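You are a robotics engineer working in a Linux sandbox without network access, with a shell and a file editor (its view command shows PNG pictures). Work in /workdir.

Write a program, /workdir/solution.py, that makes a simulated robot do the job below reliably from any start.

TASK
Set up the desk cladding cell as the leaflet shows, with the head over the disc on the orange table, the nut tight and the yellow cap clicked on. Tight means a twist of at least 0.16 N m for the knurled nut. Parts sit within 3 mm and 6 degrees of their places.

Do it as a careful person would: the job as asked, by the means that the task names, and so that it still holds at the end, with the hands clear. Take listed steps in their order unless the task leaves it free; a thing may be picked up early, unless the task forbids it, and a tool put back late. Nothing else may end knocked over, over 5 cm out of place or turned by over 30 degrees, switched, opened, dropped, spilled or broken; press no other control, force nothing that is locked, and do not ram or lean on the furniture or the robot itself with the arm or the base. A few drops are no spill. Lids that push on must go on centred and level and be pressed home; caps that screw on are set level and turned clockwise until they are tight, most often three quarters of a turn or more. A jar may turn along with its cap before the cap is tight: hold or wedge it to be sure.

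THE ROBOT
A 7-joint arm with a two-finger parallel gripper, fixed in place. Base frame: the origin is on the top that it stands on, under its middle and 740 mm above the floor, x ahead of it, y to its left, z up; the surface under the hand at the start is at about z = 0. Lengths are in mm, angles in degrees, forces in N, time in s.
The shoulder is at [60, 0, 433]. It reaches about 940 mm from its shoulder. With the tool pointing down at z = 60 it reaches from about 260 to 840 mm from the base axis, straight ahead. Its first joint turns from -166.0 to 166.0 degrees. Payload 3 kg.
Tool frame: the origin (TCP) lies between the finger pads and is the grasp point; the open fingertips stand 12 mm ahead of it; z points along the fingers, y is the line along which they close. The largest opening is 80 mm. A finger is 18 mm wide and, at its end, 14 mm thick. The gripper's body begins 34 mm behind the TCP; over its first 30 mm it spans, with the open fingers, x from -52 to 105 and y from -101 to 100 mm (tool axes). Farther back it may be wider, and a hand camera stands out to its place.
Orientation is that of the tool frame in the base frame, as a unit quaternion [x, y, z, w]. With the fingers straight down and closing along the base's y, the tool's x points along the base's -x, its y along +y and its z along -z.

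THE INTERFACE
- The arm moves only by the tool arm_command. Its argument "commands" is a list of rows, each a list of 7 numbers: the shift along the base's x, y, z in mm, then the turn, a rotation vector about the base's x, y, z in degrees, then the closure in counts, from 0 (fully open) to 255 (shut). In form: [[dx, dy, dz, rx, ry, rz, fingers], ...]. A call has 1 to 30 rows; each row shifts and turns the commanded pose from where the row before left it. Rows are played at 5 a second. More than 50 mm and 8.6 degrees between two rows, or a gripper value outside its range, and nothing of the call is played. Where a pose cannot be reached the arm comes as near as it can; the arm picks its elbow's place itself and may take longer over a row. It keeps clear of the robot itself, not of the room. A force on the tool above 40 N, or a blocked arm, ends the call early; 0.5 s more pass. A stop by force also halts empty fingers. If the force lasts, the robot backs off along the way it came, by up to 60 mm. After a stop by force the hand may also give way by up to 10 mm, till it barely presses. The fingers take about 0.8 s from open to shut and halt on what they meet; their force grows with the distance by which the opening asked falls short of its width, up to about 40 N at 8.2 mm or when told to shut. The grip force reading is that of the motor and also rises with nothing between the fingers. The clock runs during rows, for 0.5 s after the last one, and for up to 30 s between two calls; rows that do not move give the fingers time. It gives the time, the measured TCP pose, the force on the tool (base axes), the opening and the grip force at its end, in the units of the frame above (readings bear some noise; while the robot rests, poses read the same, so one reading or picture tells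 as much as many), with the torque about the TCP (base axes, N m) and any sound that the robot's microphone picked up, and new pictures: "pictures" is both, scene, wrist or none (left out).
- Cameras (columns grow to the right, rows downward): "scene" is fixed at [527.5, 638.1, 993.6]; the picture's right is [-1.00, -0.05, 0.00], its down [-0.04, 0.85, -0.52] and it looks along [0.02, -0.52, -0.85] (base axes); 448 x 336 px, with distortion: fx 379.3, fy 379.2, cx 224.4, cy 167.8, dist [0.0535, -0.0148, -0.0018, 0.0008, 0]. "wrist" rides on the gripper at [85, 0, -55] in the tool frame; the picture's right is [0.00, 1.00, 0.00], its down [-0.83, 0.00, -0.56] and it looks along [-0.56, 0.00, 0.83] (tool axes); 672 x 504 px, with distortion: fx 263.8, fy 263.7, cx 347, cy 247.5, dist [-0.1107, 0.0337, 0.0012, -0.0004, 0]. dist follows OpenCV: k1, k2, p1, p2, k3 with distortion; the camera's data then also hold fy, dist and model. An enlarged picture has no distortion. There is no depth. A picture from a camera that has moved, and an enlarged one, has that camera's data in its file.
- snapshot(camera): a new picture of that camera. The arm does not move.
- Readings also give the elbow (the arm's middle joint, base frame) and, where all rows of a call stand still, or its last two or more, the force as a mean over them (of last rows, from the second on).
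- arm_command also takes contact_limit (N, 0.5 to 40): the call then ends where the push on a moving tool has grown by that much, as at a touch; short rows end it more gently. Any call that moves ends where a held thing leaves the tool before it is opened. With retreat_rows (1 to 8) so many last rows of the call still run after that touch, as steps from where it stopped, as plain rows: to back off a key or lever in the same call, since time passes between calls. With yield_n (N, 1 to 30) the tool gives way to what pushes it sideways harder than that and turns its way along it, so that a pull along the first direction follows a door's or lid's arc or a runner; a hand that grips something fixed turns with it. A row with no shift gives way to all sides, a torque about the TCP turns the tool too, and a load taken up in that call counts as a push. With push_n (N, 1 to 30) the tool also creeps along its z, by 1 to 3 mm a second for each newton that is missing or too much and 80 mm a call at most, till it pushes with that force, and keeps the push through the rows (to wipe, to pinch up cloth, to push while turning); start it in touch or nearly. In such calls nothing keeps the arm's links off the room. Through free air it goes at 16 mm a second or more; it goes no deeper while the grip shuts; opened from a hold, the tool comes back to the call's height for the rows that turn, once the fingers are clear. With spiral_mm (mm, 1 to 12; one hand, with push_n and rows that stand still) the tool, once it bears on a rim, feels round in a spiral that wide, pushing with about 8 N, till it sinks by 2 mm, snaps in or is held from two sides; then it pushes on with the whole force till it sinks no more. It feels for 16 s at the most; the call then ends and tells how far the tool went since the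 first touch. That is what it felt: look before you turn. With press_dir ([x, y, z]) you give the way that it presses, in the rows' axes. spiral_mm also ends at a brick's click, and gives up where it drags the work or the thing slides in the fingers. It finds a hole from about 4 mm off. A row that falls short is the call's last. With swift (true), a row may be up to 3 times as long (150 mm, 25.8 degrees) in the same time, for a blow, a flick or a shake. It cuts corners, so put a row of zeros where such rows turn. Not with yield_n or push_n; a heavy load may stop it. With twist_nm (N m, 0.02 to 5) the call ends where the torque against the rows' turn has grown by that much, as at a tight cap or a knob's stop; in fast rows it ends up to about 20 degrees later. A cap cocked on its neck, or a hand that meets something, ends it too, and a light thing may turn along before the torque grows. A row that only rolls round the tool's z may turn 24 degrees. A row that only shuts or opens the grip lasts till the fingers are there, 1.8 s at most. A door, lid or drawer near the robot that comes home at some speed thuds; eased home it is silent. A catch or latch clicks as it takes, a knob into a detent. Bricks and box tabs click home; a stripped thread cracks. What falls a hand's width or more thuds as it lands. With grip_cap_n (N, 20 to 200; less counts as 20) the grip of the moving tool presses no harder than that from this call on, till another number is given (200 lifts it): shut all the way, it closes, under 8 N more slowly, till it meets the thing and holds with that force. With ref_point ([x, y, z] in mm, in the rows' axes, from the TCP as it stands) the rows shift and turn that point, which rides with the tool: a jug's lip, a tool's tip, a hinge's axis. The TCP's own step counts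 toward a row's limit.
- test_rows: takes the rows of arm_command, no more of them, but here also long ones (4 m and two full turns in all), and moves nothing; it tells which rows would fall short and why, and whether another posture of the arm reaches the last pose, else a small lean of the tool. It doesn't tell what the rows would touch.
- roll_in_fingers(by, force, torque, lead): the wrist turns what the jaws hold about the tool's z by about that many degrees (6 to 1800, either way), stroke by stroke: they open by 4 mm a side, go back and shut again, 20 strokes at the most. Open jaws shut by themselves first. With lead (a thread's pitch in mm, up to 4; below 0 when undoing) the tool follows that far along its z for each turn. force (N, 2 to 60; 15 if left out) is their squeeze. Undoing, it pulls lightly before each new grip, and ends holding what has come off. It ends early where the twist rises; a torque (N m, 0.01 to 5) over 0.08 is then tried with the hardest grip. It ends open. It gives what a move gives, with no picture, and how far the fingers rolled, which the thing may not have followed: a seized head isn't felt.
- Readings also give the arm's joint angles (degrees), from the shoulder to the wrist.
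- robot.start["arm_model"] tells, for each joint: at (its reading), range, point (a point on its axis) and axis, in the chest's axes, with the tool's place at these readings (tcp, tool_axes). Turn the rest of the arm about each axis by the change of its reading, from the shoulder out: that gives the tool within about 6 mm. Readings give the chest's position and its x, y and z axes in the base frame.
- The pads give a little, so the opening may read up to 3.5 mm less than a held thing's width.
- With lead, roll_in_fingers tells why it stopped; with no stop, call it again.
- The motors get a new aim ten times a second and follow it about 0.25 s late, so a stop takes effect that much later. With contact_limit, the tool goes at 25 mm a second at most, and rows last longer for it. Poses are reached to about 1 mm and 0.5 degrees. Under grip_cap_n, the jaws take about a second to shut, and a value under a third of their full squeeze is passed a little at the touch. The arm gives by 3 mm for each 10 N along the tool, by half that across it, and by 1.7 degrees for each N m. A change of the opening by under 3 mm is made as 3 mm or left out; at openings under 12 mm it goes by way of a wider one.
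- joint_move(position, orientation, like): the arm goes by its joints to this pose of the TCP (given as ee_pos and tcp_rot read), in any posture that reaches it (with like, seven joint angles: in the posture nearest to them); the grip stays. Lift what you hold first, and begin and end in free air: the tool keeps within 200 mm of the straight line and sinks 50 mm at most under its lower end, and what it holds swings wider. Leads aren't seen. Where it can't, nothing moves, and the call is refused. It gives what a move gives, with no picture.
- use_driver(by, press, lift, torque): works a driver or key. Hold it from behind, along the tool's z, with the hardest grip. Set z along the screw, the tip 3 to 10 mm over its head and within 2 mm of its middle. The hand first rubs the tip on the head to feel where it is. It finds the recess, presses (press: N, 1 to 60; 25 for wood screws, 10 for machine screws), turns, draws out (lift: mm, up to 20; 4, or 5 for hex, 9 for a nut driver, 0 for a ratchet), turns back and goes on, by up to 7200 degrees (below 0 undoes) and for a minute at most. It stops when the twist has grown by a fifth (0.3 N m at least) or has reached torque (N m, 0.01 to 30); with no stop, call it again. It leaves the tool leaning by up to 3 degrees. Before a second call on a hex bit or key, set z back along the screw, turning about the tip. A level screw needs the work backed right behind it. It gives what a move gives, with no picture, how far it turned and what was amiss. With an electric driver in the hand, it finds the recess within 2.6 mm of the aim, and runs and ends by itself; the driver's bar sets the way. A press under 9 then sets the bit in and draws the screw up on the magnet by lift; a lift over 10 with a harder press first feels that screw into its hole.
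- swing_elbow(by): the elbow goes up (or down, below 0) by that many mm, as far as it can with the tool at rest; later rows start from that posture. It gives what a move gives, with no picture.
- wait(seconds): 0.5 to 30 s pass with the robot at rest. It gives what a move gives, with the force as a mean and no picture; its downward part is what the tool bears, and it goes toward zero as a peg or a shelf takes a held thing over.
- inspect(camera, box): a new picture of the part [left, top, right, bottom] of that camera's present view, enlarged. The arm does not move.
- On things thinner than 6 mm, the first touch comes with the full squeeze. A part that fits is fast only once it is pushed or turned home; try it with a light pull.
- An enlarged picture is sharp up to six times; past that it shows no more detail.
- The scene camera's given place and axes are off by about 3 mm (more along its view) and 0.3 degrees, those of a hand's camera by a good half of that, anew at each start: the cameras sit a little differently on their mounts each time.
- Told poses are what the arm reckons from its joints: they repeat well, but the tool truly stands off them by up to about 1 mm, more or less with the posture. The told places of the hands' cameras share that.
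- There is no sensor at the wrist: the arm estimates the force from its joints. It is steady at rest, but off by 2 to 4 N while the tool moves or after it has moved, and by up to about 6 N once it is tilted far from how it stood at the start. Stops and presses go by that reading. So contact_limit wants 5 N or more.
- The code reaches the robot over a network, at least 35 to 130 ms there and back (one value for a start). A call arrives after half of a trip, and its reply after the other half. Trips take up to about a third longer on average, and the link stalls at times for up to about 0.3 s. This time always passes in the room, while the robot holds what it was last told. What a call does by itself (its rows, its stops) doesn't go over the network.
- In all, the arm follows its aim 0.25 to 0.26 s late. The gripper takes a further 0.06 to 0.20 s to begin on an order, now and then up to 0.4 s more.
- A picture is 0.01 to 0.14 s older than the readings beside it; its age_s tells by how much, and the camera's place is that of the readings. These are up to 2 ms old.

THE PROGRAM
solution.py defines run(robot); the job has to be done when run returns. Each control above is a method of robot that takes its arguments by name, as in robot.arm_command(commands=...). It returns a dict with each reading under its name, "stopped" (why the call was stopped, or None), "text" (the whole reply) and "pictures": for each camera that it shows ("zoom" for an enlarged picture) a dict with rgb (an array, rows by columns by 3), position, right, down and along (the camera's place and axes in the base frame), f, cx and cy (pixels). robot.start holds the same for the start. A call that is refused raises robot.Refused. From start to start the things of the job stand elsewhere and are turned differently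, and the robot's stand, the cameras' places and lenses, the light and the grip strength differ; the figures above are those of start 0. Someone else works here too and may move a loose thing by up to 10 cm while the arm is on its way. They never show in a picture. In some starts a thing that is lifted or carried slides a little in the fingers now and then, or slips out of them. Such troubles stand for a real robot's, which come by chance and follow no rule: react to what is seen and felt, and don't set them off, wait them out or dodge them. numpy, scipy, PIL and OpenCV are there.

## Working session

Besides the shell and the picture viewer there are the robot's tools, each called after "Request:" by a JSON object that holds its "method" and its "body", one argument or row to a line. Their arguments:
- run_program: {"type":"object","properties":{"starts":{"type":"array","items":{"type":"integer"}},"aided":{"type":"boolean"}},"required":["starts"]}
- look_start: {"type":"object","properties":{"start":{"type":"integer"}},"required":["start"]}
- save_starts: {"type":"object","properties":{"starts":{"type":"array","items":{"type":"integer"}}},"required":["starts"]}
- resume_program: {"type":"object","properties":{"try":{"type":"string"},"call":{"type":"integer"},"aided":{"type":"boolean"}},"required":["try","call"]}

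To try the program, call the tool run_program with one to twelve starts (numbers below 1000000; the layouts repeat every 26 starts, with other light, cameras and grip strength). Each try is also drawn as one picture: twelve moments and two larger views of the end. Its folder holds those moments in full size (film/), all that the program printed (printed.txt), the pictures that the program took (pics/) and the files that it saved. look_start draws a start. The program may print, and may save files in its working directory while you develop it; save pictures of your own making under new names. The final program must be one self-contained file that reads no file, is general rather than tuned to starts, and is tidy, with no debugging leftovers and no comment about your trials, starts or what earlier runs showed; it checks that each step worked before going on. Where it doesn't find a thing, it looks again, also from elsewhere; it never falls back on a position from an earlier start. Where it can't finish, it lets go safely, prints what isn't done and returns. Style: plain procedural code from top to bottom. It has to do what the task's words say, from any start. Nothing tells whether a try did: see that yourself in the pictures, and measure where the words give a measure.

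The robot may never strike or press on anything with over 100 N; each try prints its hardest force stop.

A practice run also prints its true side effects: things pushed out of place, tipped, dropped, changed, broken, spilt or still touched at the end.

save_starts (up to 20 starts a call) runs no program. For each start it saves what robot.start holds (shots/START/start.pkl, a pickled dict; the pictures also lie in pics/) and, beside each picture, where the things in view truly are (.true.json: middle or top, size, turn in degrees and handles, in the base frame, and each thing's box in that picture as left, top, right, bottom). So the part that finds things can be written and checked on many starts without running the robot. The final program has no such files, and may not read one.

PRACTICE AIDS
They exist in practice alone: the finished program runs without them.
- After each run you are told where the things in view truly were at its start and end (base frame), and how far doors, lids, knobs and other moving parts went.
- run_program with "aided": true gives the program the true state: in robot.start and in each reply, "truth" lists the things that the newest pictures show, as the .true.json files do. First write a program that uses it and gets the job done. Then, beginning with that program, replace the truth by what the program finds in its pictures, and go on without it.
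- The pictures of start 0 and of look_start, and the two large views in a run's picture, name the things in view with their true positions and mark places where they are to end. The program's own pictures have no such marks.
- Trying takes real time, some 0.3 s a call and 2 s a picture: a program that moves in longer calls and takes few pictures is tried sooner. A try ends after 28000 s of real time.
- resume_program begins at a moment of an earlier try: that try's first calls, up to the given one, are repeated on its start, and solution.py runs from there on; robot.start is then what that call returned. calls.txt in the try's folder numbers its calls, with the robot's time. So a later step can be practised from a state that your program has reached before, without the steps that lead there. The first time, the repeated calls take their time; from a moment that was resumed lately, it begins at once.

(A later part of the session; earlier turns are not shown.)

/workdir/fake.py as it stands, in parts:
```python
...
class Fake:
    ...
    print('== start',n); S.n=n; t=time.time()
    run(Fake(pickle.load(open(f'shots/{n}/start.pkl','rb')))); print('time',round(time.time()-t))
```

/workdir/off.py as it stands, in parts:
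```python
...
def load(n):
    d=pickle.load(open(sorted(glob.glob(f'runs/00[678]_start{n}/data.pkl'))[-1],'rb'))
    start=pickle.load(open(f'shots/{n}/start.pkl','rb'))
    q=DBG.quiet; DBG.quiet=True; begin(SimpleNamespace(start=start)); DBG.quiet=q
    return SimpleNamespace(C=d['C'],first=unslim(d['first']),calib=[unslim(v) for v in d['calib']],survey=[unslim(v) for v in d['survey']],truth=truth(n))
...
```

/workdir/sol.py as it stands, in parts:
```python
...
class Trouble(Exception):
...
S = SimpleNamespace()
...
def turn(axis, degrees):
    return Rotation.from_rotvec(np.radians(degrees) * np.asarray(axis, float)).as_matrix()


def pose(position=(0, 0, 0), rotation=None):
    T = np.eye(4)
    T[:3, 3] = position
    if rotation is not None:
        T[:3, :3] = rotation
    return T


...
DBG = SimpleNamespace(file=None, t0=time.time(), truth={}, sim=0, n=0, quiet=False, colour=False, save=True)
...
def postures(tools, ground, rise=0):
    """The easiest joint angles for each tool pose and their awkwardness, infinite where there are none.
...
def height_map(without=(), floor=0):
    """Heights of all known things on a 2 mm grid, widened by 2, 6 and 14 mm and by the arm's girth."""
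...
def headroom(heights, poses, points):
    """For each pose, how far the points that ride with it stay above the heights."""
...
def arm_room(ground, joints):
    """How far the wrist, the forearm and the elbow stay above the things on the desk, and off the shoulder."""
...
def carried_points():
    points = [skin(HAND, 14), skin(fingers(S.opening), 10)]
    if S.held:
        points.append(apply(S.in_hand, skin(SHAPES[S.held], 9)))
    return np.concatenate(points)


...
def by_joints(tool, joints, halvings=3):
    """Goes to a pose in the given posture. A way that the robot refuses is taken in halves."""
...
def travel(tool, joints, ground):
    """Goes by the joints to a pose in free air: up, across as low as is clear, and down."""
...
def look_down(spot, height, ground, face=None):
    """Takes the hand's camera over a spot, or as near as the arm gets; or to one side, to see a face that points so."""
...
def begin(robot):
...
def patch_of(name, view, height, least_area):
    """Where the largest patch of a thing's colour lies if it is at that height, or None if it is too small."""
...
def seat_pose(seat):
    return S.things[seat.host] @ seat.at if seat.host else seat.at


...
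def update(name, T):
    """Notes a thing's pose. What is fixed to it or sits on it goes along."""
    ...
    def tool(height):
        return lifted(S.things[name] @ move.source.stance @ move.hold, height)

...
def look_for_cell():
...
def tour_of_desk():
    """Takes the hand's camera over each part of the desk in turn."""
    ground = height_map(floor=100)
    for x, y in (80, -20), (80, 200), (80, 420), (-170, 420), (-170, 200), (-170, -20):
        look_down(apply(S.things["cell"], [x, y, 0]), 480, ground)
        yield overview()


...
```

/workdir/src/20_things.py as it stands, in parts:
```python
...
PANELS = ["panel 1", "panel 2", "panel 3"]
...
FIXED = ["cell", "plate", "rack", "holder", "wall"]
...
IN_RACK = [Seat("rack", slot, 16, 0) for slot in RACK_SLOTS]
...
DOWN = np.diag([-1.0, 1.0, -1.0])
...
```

View /workdir/runs/033_start123/film.png

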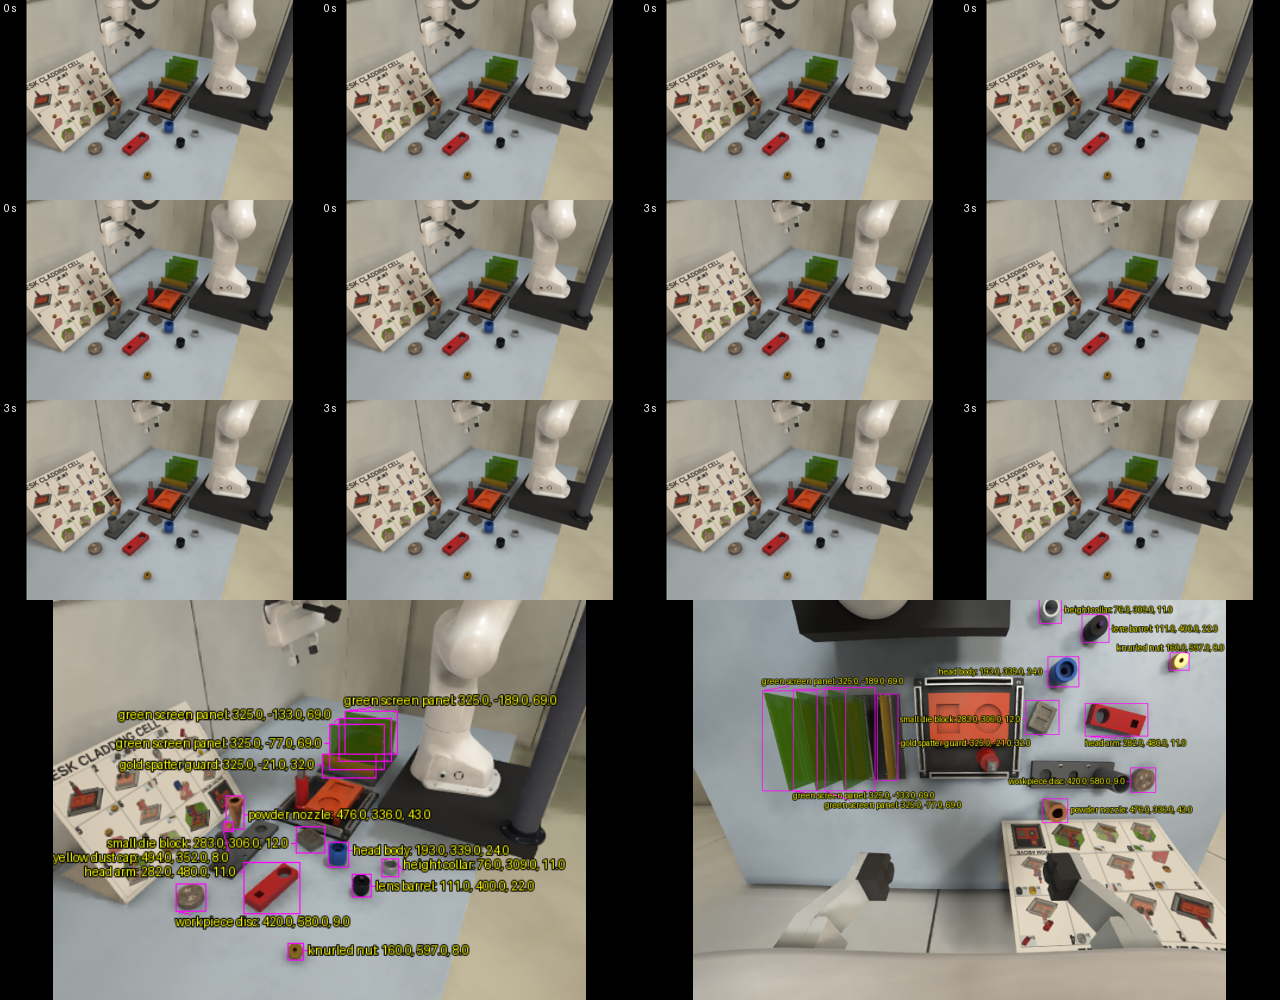

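```bash
cd /workdir && cat > t60.py <<'E'
from fake import *
import importlib
start=pickle.load(open('shots/123/start.pkl','rb')); R=Fake(start); R.width=0
def snap(camera):
    f='runs/033_start123/pics/002_wrist.json'; j=json.load(open(f)); j['rgb']=cv2.imread(f[:-4]+'png')[...,::-1]; print('cam',j['position'],(S.tool@S.mount)[:3,3]); return {'pictures':{'wrist':j}}
R.snapshot=snap
begin(R); cell=look_for_cell(); print(cell, np.degrees(S.joints).round())
S.things.update({name: cell for name in FIXED}, leaflet=cell @ pose([170, 320, 0], turn(Y, 27)))
for name, seat in zip(["guard"] + PANELS, IN_RACK): S.things[name], S.seated[name] = seat_pose(seat), seat
ground, cell = height_map(), S.things["cell"]
tools = np.array([pose([*cell[:2, 3], 300], turn(Z, yaw) @ DOWN) for yaw in range(0, 360, 15)])
joints, effort = postures(tools, ground); print(effort)
first = np.argmin(effort + 3 * np.abs(joints[:, 6] + np.pi)); print(first,np.degrees(joints[first]).round(), arm_room(ground,joints[first][None]), arm_room(ground,S.joints[None]))
pts=carried_points(); print(headroom(ground.roomy,np.array([S.tool,tools[first]]),pts))
travel(tools[first], joints[first], ground)
E
python3 t60.py 2>&1 | tail -20
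```

```text
[0s 0r] patch cell [281.19 178.17  44.  ] 12283.11
[0s 0r] patch cell [308.78 160.21  44.  ] 15521.57
[0s 0r] travel 0 0 to [348.78 179.07 404.45] q [ 28. -27.  -0. 148.   8.  73.  25.]
cam [281.3, 178.3, 479.8] [281.18 178.17 480.  ]
[0s 0r] patch cell [288.13 148.82  44.  ] 16441.16
[0s 1r] cell [288.13 148.82  44.  ] [(np.float64(0.7), 137), (np.float64(0.41), -22), (np.float64(0.36), -52)]
[[  1.    -0.     0.   308.58]
 [  0.     1.    -0.   148.44]
 [ -0.     0.     1.    -0.06]
 [  0.     0.     0.     1.  ]] [ 28. -27.  -0. 148.   8.  73.  25.]
[ inf  inf  inf  inf  inf 2.42 2.41 2.41 2.41 2.41 2.41 2.41 2.44 3.    inf  inf  inf  inf  inf  inf  inf  inf  inf  inf]
12 [ -14.  -52.   55.  170.   50.   58. -184.] [38.9] [99.]
[273.68 244.06]
[0s 1r] travel 0 0 to [308.58 148.44 300.  ] q [ -14.  -52.   55.  170.   50.   58. -184.]
```

```bash
cd /workdir && cat > t61.py <<'E'
from fake import *
import sol,collections
DBG.quiet=True
rng=np.random.default_rng(1); bad=collections.Counter()
sol.overview=lambda:0
for n in map(int,sys.argv[2:]):
  for rep in range(int(sys.argv[1])):
    start=pickle.load(open(f'shots/{n}/start.pkl','rb')); R=Fake(start); R.width=0
    begin(R); S.chance=rng
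    things=pickle.load(open(f'tmp/things{n%26}.pkl','rb')); cell=things['cell']@pose([*rng.normal(0,2,2),0])
    stage='look'
    try:
        spot=[s for s in [patch_of("cell", view, 44, 2500) for view in S.cameras.values()] if s is not None][0]
        look_down(spot+[*rng.normal(0,4,2),0],480,height_map(floor=270))
        S.things.update({name: cell for name in FIXED}, leaflet=cell @ pose([170, 320, 0], turn(Y, 27)))
        for name, seat in zip(["guard"] + PANELS, IN_RACK): S.things[name], S.seated[name] = seat_pose(seat), seat
        ground=height_map(); stage='calib'
        tools = np.array([pose([*cell[:2, 3], 300], turn(Z, yaw) @ DOWN) for yaw in range(0, 360, 15)])
        joints, effort = postures(tools, ground); first = np.argmin(effort + 3 * np.abs(joints[:, 6] + np.pi))
        travel(tools[first], joints[first], ground); q=np.degrees(S.joints).round()
        for k in range(3): by_joints(S.aim @ pose(rotation=turn(Z, 90)), S.joints + np.eye(7)[6] * np.pi / 2)
        stage='tour'; list(tour_of_desk())
        if not rep: print(n,n%26,effort[first].round(1),q,np.linalg.norm(spot[:2]-cell[:2,3]).round(),flush=True)
    except Trouble as t: print(n,stage,t,flush=True)
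E
ls tmp/things*.pkl | wc -l; time python3 t61.py 12 123; time python3 t61.py 2 $(seq 200 218)
```

```text
26
123 19 2.2 [ -10.  -47.   51.  170.   45.   54. -180.] 39.0
123 calib there is no clear way for the arm
123 calib there is no clear way for the arm
200 18 0.0 [ -37.   -8.    0.  149.    0.   38. -172.] 38.0
201 19 2.2 [  73.  -48.  -52.  170.  -46.   55. -177.] 31.0
202 20 0.7 [ -54.  -28.    0.  168.    0.   39. -174.] 28.0
203 21 0.3 [ -47.  -22.    0.  164.    0.   38. -182.] 15.0
204 22 0.0 [  32.   14.   -0.  121.   -0.   45. -178.] 26.0
205 23 0.4 [  -7.  -25.   -0.  166.   -0.   39. -172.] 28.0
206 24 0.0 [   4.  -11.   -0.  153.   -0.   38. -176.] 39.0
207 25 0.0 [  12.    1.   -0.  139.    0.   40. -183.] 36.0
208 0 0.0 [   4.  -11.    0.  153.    0.   38. -176.] 32.0
209 1 0.1 [  45.  -21.    0.  163.   -0.   38. -180.] 19.0
210 2 0.1 [ -59.  -19.    0.  161.    0.   38. -179.] 26.0
211 3 0.0 [ -38.   -8.    0.  150.    0.   38. -173.] 34.0
212 4 0.0 [  55.   -7.   -0.  149.    0.   38. -185.] 21.0
213 5 0.1 [  45.  -21.   -0.  163.   -0.   38. -180.] 31.0
214 6 0.1 [   8.   -5.   -0.  146.   -0.   39. -187.] 26.0
215 7 0.0 [  33.   15.   -0.  119.    0.   46. -177.] 33.0
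216 8 0.0 [  12.    1.   -0.  139.   -0.   40. -183.] 28.0
217 9 0.1 [  56.  -20.    0.  162.    0.   38. -184.] 21.0
218 10 0.0 [  32.   15.   -0.  119.   -0.   46. -178.] 31.0
real	0m8.221s
user	0m11.913s
sys	0m0.172s

real	0m29.879s
user	0m42.412s
sys	0m0.347s
```

```bash
cd /workdir && ls && wc -l src/* && cat src/30_arm.py
```

```text
build.py
build.sh
cellpar.pkl
cellpar2.pkl
dimfit.py
e1.py
e2.py
e3.py
e4.py
e5.py
ed.py
fake.py
fit2.py
fitcell.py
flt.py
geo.py
kin.py
lg.py
mkthings.py
mont.py
off.py
pics
res.py
runs
shots
sol.py
solution.py
src
st.py
start0
t1.py
t10.py
t11.py
t12.py
t13.py
t14.py
t15.py
t16.py
t17.py
t18.py
t19.py
t2.py
t20.py
t21.py
t22.py
t23.py
t24.py
t25.py
t26.py
t27.py
t28.py
t29.py
t3.py
t30.py
t31.py
t32.py
t33.py
t34.py
t35.py
t36.py
t37.py
t38.py
t39.py
t4.py
t40.py
t41.py
t42.py
t43.py
t44.py
t45.py
t46.py
t47.py
t48.py
t49.py
t5.py
t50.py
t51.py
t52.py
t53.py
t54.py
t55.py
t56.py
t57.py
t58.py
t59.py
t6.py
t60.py
t61.py
t7.py
t8.py
t9.py
tmp
tri.py
vw.py
vw2.py
xlib.py
   48 src/05_debug.py
  202 src/10_geometry.py
  134 src/20_things.py
  303 src/30_arm.py
  101 src/40_pictures.py
  378 src/50_fitting.py
  196 src/60_planning.py
  322 src/70_handling.py
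  239 src/80_job.py
 1923 total
# ---------------------------------------------------------------- the arm's joints

def learn_arm(start):
    model, origin, axes = start["arm_model"], np.array(start["chest position"]), np.array(start["chest axes"])
    S.rest = np.radians(model["at"])
    S.low, S.high = np.radians(np.array(model["range"]) + [4, -4]).T
    S.low[3], S.high[1] = np.radians(33), S.high[1] + np.radians(3)
    S.pivots, S.axes = np.array(model["point"]) @ axes + origin, unit(np.array(model["axis"]) @ axes)
    S.rest_tool = pose(np.array(model["tcp"]) @ axes + origin,
                       Rotation.from_matrix((np.array(model["tool_axes"]) @ axes).T).as_matrix())
    S.shoulder = S.pivots[0]


def forward(joints):
    """Tool poses, and the joints' pivots and axes, for rows of joint angles."""
    n = len(joints)
    R, shift = np.tile(np.eye(3), (n, 1, 1)), np.zeros((n, 3))
    pivots, axes = np.empty((n, 7, 3)), np.empty((n, 7, 3))
    for j in range(7):
        pivots[:, j], axes[:, j] = R @ S.pivots[j] + shift, R @ S.axes[j]
        K, a = np.cross(np.eye(3), S.axes[j]), (joints[:, j] - S.rest[j])[:, None, None]
        R = R @ (np.eye(3) + np.sin(a) * K + (1 - np.cos(a)) * (K @ K))
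        shift = pivots[:, j] - R @ S.pivots[j]
    T = np.tile(np.eye(4), (n, 1, 1))
    T[:, :3, :3], T[:, :3, 3] = R, shift
    return T @ S.rest_tool, pivots, axes


def inverse(tools, joints):
    """Joint angles near the given ones for each tool pose, and whether they reach it."""
    joints, left = np.clip(joints, S.low, S.high), np.arange(len(tools))
    for _ in range(25):
        T, pivots, axes = forward(joints[left])
        twist = Rotation.from_matrix(tools[left, :3, :3] @ T[:, :3, :3].transpose(0, 2, 1)).as_rotvec()
        error = np.concatenate([(tools[left, :3, 3] - T[:, :3, 3]) / 300, twist], 1)
        J = np.concatenate([np.cross(axes, T[:, None, :3, 3] - pivots) / 300, axes], 2)
        off = np.linalg.norm(error, axis=1) > 0.002
        left, error, J = left[off], error[off], J[off]
        if not len(left):
            break
        for _ in range(2):
            step = (J @ np.linalg.solve(J.transpose(0, 2, 1) @ J + 5e-4 * np.eye(6), error[..., None]))[..., 0]
            J = J * ~((joints[left] <= S.low) & (step < 0) | (joints[left] >= S.high) & (step > 0))[..., None]
        joints[left] = np.clip(joints[left] + step / np.maximum(1, np.abs(step).max(1, keepdims=True) / 0.4), S.low, S.high)
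    return joints, ~np.isin(np.arange(len(tools)), left)


def awkwardness(joints):
    room = np.degrees(np.minimum(joints - S.low, S.high - joints))
    return (1.2 * joints[..., 2] ** 2 + 0.4 * joints[..., 4] ** 2
            + (np.maximum(0, 1 - room / [15, 10, 15, 12, 15, 15, 25]) ** 2).sum(-1))


def postures(tools, ground, rise=0):
    """The easiest joint angles for each tool pose and their awkwardness, infinite where there are none.

    The tool must also be able to go straight up from there by the rise.
    """
    seeds = np.radians([[-1.2 * swung, 15, swung, 115, 0, 45, 0] for swung in (0, -45, 45)]
                       + [[0, 20, 0, 150, flipped, 0, 0] for flipped in (-140, 140)])
    tools = np.repeat(tools, len(seeds), 0)
    start, reach = np.tile(seeds, (len(tools) // len(seeds), 1)), tools[:, :2, 3] - S.shoulder[:2]
    start[:, 0] += np.arctan2(reach[:, 1], reach[:, 0])
    spin = forward(start)[0][:, :3, :3].transpose(0, 2, 1) @ tools[:, :3, :3]
    roll, midway = np.arctan2(spin[:, 1, 0] - spin[:, 0, 1], spin[:, 0, 0] + spin[:, 1, 1]), (S.low[6] + S.high[6]) / 2
    start[:, 6] = (roll - midway + np.pi) % (2 * np.pi) + midway - np.pi
    joints, good = inverse(tools, start)
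    good &= arm_room(ground, joints) > 0
    cost = np.full(len(tools), np.inf)
    if good.any():
        above, reached = inverse(lifted(tools[good], rise), joints[good])
        reached &= np.abs(above - joints[good]).max(1) < 0.7
        cost[good] = np.where(reached, np.maximum(awkwardness(joints[good]), awkwardness(above)), np.inf)
    best = len(seeds) * np.arange(len(tools) // len(seeds)) + cost.reshape(-1, len(seeds)).argmin(1)
    return joints[best], cost[best]


# ---------------------------------------------------------------- room to move

MAP_CORNER, MAP_SIZE = np.array([-700, -1100]), (960, 1104)


def grow(heights, cells):
    return cv2.dilate(heights, cv2.getStructuringElement(cv2.MORPH_ELLIPSE, (2 * cells + 1, 2 * cells + 1)))


def map_index(points, pitch=2):
    index = ((points[..., :2] - MAP_CORNER) / pitch).astype(int)
    return tuple(np.clip(index[..., k], 0, MAP_SIZE[k] * 2 // pitch - 1) for k in (0, 1))


def height_map(without=(), floor=0):
    """Heights of all known things on a 2 mm grid, widened by 2, 6 and 14 mm and by the arm's girth."""
    heights = np.full(MAP_SIZE, floor, np.float32)
    for name, T in S.things.items():
        if name not in without and name != S.held:
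            shape = WOBBLY_NOZZLE if name == "nozzle" and T[2, 2] > 0.9 and T[2, 3] < 10 else SHAPES[name]
            points = apply(T, skin(shape, 4 if name in ROOM + ["leaflet"] else 1.4))
            np.maximum.at(heights, map_index(points), points[:, 2])
    tight = grow(heights, 1)
    wide = grow(tight, 2)
    coarse = heights.reshape(MAP_SIZE[0] // 4, 4, -1, 4).max((1, 3))
    girth = np.max([grow(coarse, cells) + rise for cells, rise in ((8, 22), (7, 42), (5, 57), (3, 63))], 0)
    return SimpleNamespace(bare=heights, tight=tight, wide=wide, roomy=grow(wide, 4), girth=girth)


def headroom(heights, poses, points):
    """For each pose, how far the points that ride with it stay above the heights."""
    points, poses, gaps = points.astype(np.float32), poses.astype(np.float32), []
    for some in np.array_split(poses, 1 + len(poses) // 30):
        world = points @ some[:, :3, :3].transpose(0, 2, 1) + some[:, None, :3, 3]
        gaps.append((world[..., 2] - heights[map_index(world)]).min(1))
    return np.concatenate(gaps)


def arm_room(ground, joints):
    """How far the wrist, the forearm and the elbow stay above the things on the desk, and off the shoulder."""
    T, pivots, axes = forward(joints)
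    wrist, side, back = pivots[:, 5], axes[:, 5], -axes[:, 4]
    balls = np.stack([T[:, :3, 3] - 205 * T[:, :3, 2], wrist, wrist + 70 * side, wrist + 60 * (side + back),
                      wrist + 50 * side + 130 * back, wrist + 25 * side + 200 * back, wrist + 270 * back, pivots[:, 3]], 1)
    own_base = np.linalg.norm(balls[..., :2] - S.shoulder[:2], axis=-1) < 230
    own_base[:, :5] = False
    gaps = [np.linalg.norm(balls[:, :5] - (S.shoulder + side * axes[:, 1:2]), axis=-1) - 145 for side in (-70, 70)]
    return np.hstack([*gaps, np.where(own_base, 99, balls[..., 2] - ground.girth[map_index(balls, 8)])]).min(1)


def arm_solids():
    """The links of the arm as rods, each with its pose."""
    (tool,), (pivots,), _ = forward(S.joints[None])
    ends = S.shoulder * [1, 1, 0], S.shoulder, pivots[3], pivots[5], tool[:3, 3] - 190 * tool[:3, 2]
    return {f"link {k}": ((rod(0, 0, -50, 50 + round(np.linalg.norm(last - first), -1), 72),), pose(first, swing(Z, last - first)))
            for k, (first, last) in enumerate(zip(ends, ends[1:]))}


def carried_points():
    points = [skin(HAND, 14), skin(fingers(S.opening), 10)]
    if S.held:
        points.append(apply(S.in_hand, skin(SHAPES[S.held], 9)))
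    return np.concatenate(points)


# ---------------------------------------------------------------- moving

def note(reply):
    """Keeps the readings of a reply."""
    S.tool = pose(reply["ee_pos"], Rotation.from_quat(reply["tcp_rot"]).as_matrix())
    S.joints, S.opening, S.force = np.radians(reply["joint angles"]), reply["opening"], np.array(reply["force"])
    S.heard += str(reply.get("heard", ""))
    dbg_reply(reply)  #DBG
    return reply


def play(rows, **options):
    """Plays rows, and keeps track of the pose that the arm is told to hold."""
    for first in range(0, len(rows), 30):
        batch = np.array(rows[first:first + 30], float)
        reply = note(S.robot.arm_command(commands=[[*row, S.closure] for row in batch.tolist()], **options))
        for row in batch:
            S.aim = about(S.aim[:3, 3], row) @ S.aim
        if reply["stopped"] or "push_n" in options or "out of reach" in reply["text"]:
            S.aim = S.tool
            break
    return reply


def steps_between(first, last, stride):
    step = np.concatenate([last[:3, 3] - first[:3, 3], rotation_between(first, last)])
    n = int(max(np.linalg.norm(step[:3]) / stride, np.linalg.norm(step[3:]) / 6)) + 1
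    return [step / n] * n


def off_by(tool):
    return np.linalg.norm(tool[:3, 3] - S.tool[:3, 3]), np.linalg.norm(rotation_between(S.tool, tool))


def check_arrival(tool, reply):
    if S.held and S.opening < S.held_width - (0.5 if S.held_width < 6 else 2):
        raise Trouble(f"the {S.held} slipped in the fingers")
    if reply["stopped"] or max(off_by(tool)) > 4:
        raise Trouble(f"the arm stopped {off_by(tool)[0]:.0f} mm short: {reply['stopped']}")


def line(*tools, stride=25, **options):
    """Goes through the poses in straight lines."""
    rows = [row for first, last in zip((S.aim,) + tools, tools) for row in steps_between(first, last, stride)]
    check_arrival(tools[-1], play(rows, **options))


def closure_for(opening):
    return int(round(255 * (1 - np.clip(opening, 0, 80) / 80.2)))


def set_jaws(opening):
    S.closure = closure_for(opening)
    play([np.zeros(6)] * 2)


def by_joints(tool, joints, halvings=3):
    """Goes to a pose in the given posture. A way that the robot refuses is taken in halves."""
    try:
        reply = note(S.robot.joint_move(position=tool[:3, 3].tolist(), like=np.degrees(joints).tolist(),
                                        orientation=Rotation.from_matrix(tool[:3, :3]).as_quat().tolist()))
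    except S.robot.Refused:
        log("   refused", halvings, np.degrees(S.joints).round(), np.degrees(joints).round(), sys.exc_info()[1])  #DBG
        if not halvings:
            return line(tool)
        halfway = (S.joints + joints) / 2
        by_joints(forward(halfway[None])[0][0], halfway, halvings - 1)
        return by_joints(tool, joints, halvings - 1)
    log("   posture off", np.degrees(S.joints - joints).round()) if np.abs(S.joints - joints).max() > 0.2 else 0  #DBG
    S.aim = tool if max(off_by(tool)) < 2 else S.tool
    check_arrival(tool, reply)


def sweep(first, last):
    """Joint angles at short steps along the way between two postures."""
    return np.linspace(first, last, int(np.abs(last - first).max() / 0.03) + 2)


def straight_up(tool, joints):
    """Poses from this one upward, as far as the arm gets, each with its joint angles."""
    way = [(tool, joints)]
    while tool[2, 3] < 430:
        tool = lifted(tool, 45)
        (joints,), (good,) = inverse(tool[None], joints[None])
        if not good or np.abs(joints - way[-1][1]).max() > 0.35:
            break
        way.append((tool, joints))
    return way


def climb(way, ground, points):
    """A way that gets higher than the straight one, found by trying small swerves, leans and swings of the elbow."""
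    ways = [way[:k + 1] for k in range(len(way))]
    for _ in range(40):
        ways.sort(key=lambda way: 30 * awkwardness(way[-1][1]) + 4 * len(way) - way[-1][0][2, 3])
        if ways[0][-1][0][2, 3] > 380:
            break
        parents = [ways[int(k) % len(ways)] for k in S.chance.exponential(12, 120)]
        steps = S.chance.normal([0, 0, 22, 0, 0, 0], [20, 20, 16, 5, 5, 4], (120, 6)) * S.chance.uniform(0.3, 1.3, (120, 1))
        tools = np.array([about(way[-1][0][:3, 3], step) @ way[-1][0] for way, step in zip(parents, steps)])
        before = np.array([way[-1][1] for way in parents])
        after, good = inverse(tools, before + S.chance.normal(0, 0.12, before.shape))
        good &= (np.abs(after - before).max(1) < 0.4) & (arm_room(ground, after) > 0)
        for share in 1, 0.65, 0.3:
            between = forward(before[good] + share * (after - before)[good])[0]
            good[good] = headroom(ground.wide, between, points) > 4
        ways += [parents[k] + [(tools[k], after[k])] for k in np.flatnonzero(good)]
    return ways[0]


def crossing(ups, downs, ground, points):
    """The postures along the lowest clear way from the foot of one way up to the foot of another, or None."""
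    cramped = arm_room(ground, S.joints[None])[0] <= 5
    for i, j in sorted(np.ndindex(len(ups), len(downs)), key=sum):
        path = sweep(ups[i][1], downs[j][1])
        poses, clear = forward(path)[0], arm_room(ground, path) > 5
        if clear[clear[:12].argmax() * cramped:].all() and headroom(ground.roomy, poses, points).min() > 18:
            length = np.linalg.norm(np.diff(poses[:, :3, 3], axis=0), axis=1).sum()
            between = np.linspace(0, len(path) - 1, int(length / 350) + 2)[1:-1].astype(int)
            log("travel", i, j, "to", downs[0][0][:3, 3], "q", np.degrees(downs[0][1]).round())  #DBG
            return [joints for _, joints in ups[:i + 1]] + list(path[between]) + [joints for _, joints in downs[j::-1]]


def strain(first, lasts, ground, points):
    """How long, awkward and cramped the ways from one posture to each of some others are."""
    paths = np.linspace(first, lasts, 3 + int(np.abs(lasts - first).max() / 0.07))
    joints = paths.reshape(-1, 7)
    poses = forward(joints)[0]
    lacks = [6 - headroom(ground.wide, poses, points), 35 - headroom(ground.roomy, poses, points), 10 - arm_room(ground, joints)]
    burden = 1 + awkwardness(joints) + [12, 1.5, 12] @ np.sqrt(np.maximum(lacks, 0))
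    travelled = np.linalg.norm(np.diff(poses[:, :3, 3].reshape(len(paths), -1, 3), axis=0), axis=2).sum(0)
    length = travelled / 200 + np.linalg.norm(lasts - first, axis=1)
    return length * (length + burden.reshape(len(paths), -1).mean(0))


def eased(stops, ground, points):
    """Shifts and drops the stops of a winding way, by trial, to make it short and roomy."""
    for scale in np.geomspace(0.1, 0.02, 30):
        for k in range(len(stops) - 2, 0, -1):
            slack = (stops[k - 1] + stops[k + 1]) / 2 - stops[k]
            tries = stops[k] + S.chance.normal(0, scale, (16, 7)) + S.chance.random((16, 1)) ** 2 * slack
            tries = np.clip([stops[k - 1], stops[k], *tries], S.low, S.high)
            best = sum(strain(stops[k + side], tries, ground, points) for side in (-1, 1)).argmin()
            stops[k:k + 1] = [tries[best]] if best else []
    return stops


def travel(tool, joints, ground):
    """Goes by the joints to a pose in free air: up, across as low as is clear, and down."""
    points, ends = carried_points(), (straight_up(S.tool, S.joints), straight_up(tool, joints))
    stops = crossing(*ends, ground, points)
    for _ in range(4):
        if not stops:
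            log("climbing")  #DBG
            stops = crossing(*[climb(way, ground, points) for way in ends], ground, points)
            stops = stops and eased(stops, ground, points)
    if not stops:
        raise Trouble("there is no clear way for the arm")
    for stop in stops[1:-1]:
        by_joints(forward(stop[None])[0][0], stop)
    by_joints(tool, joints)
```

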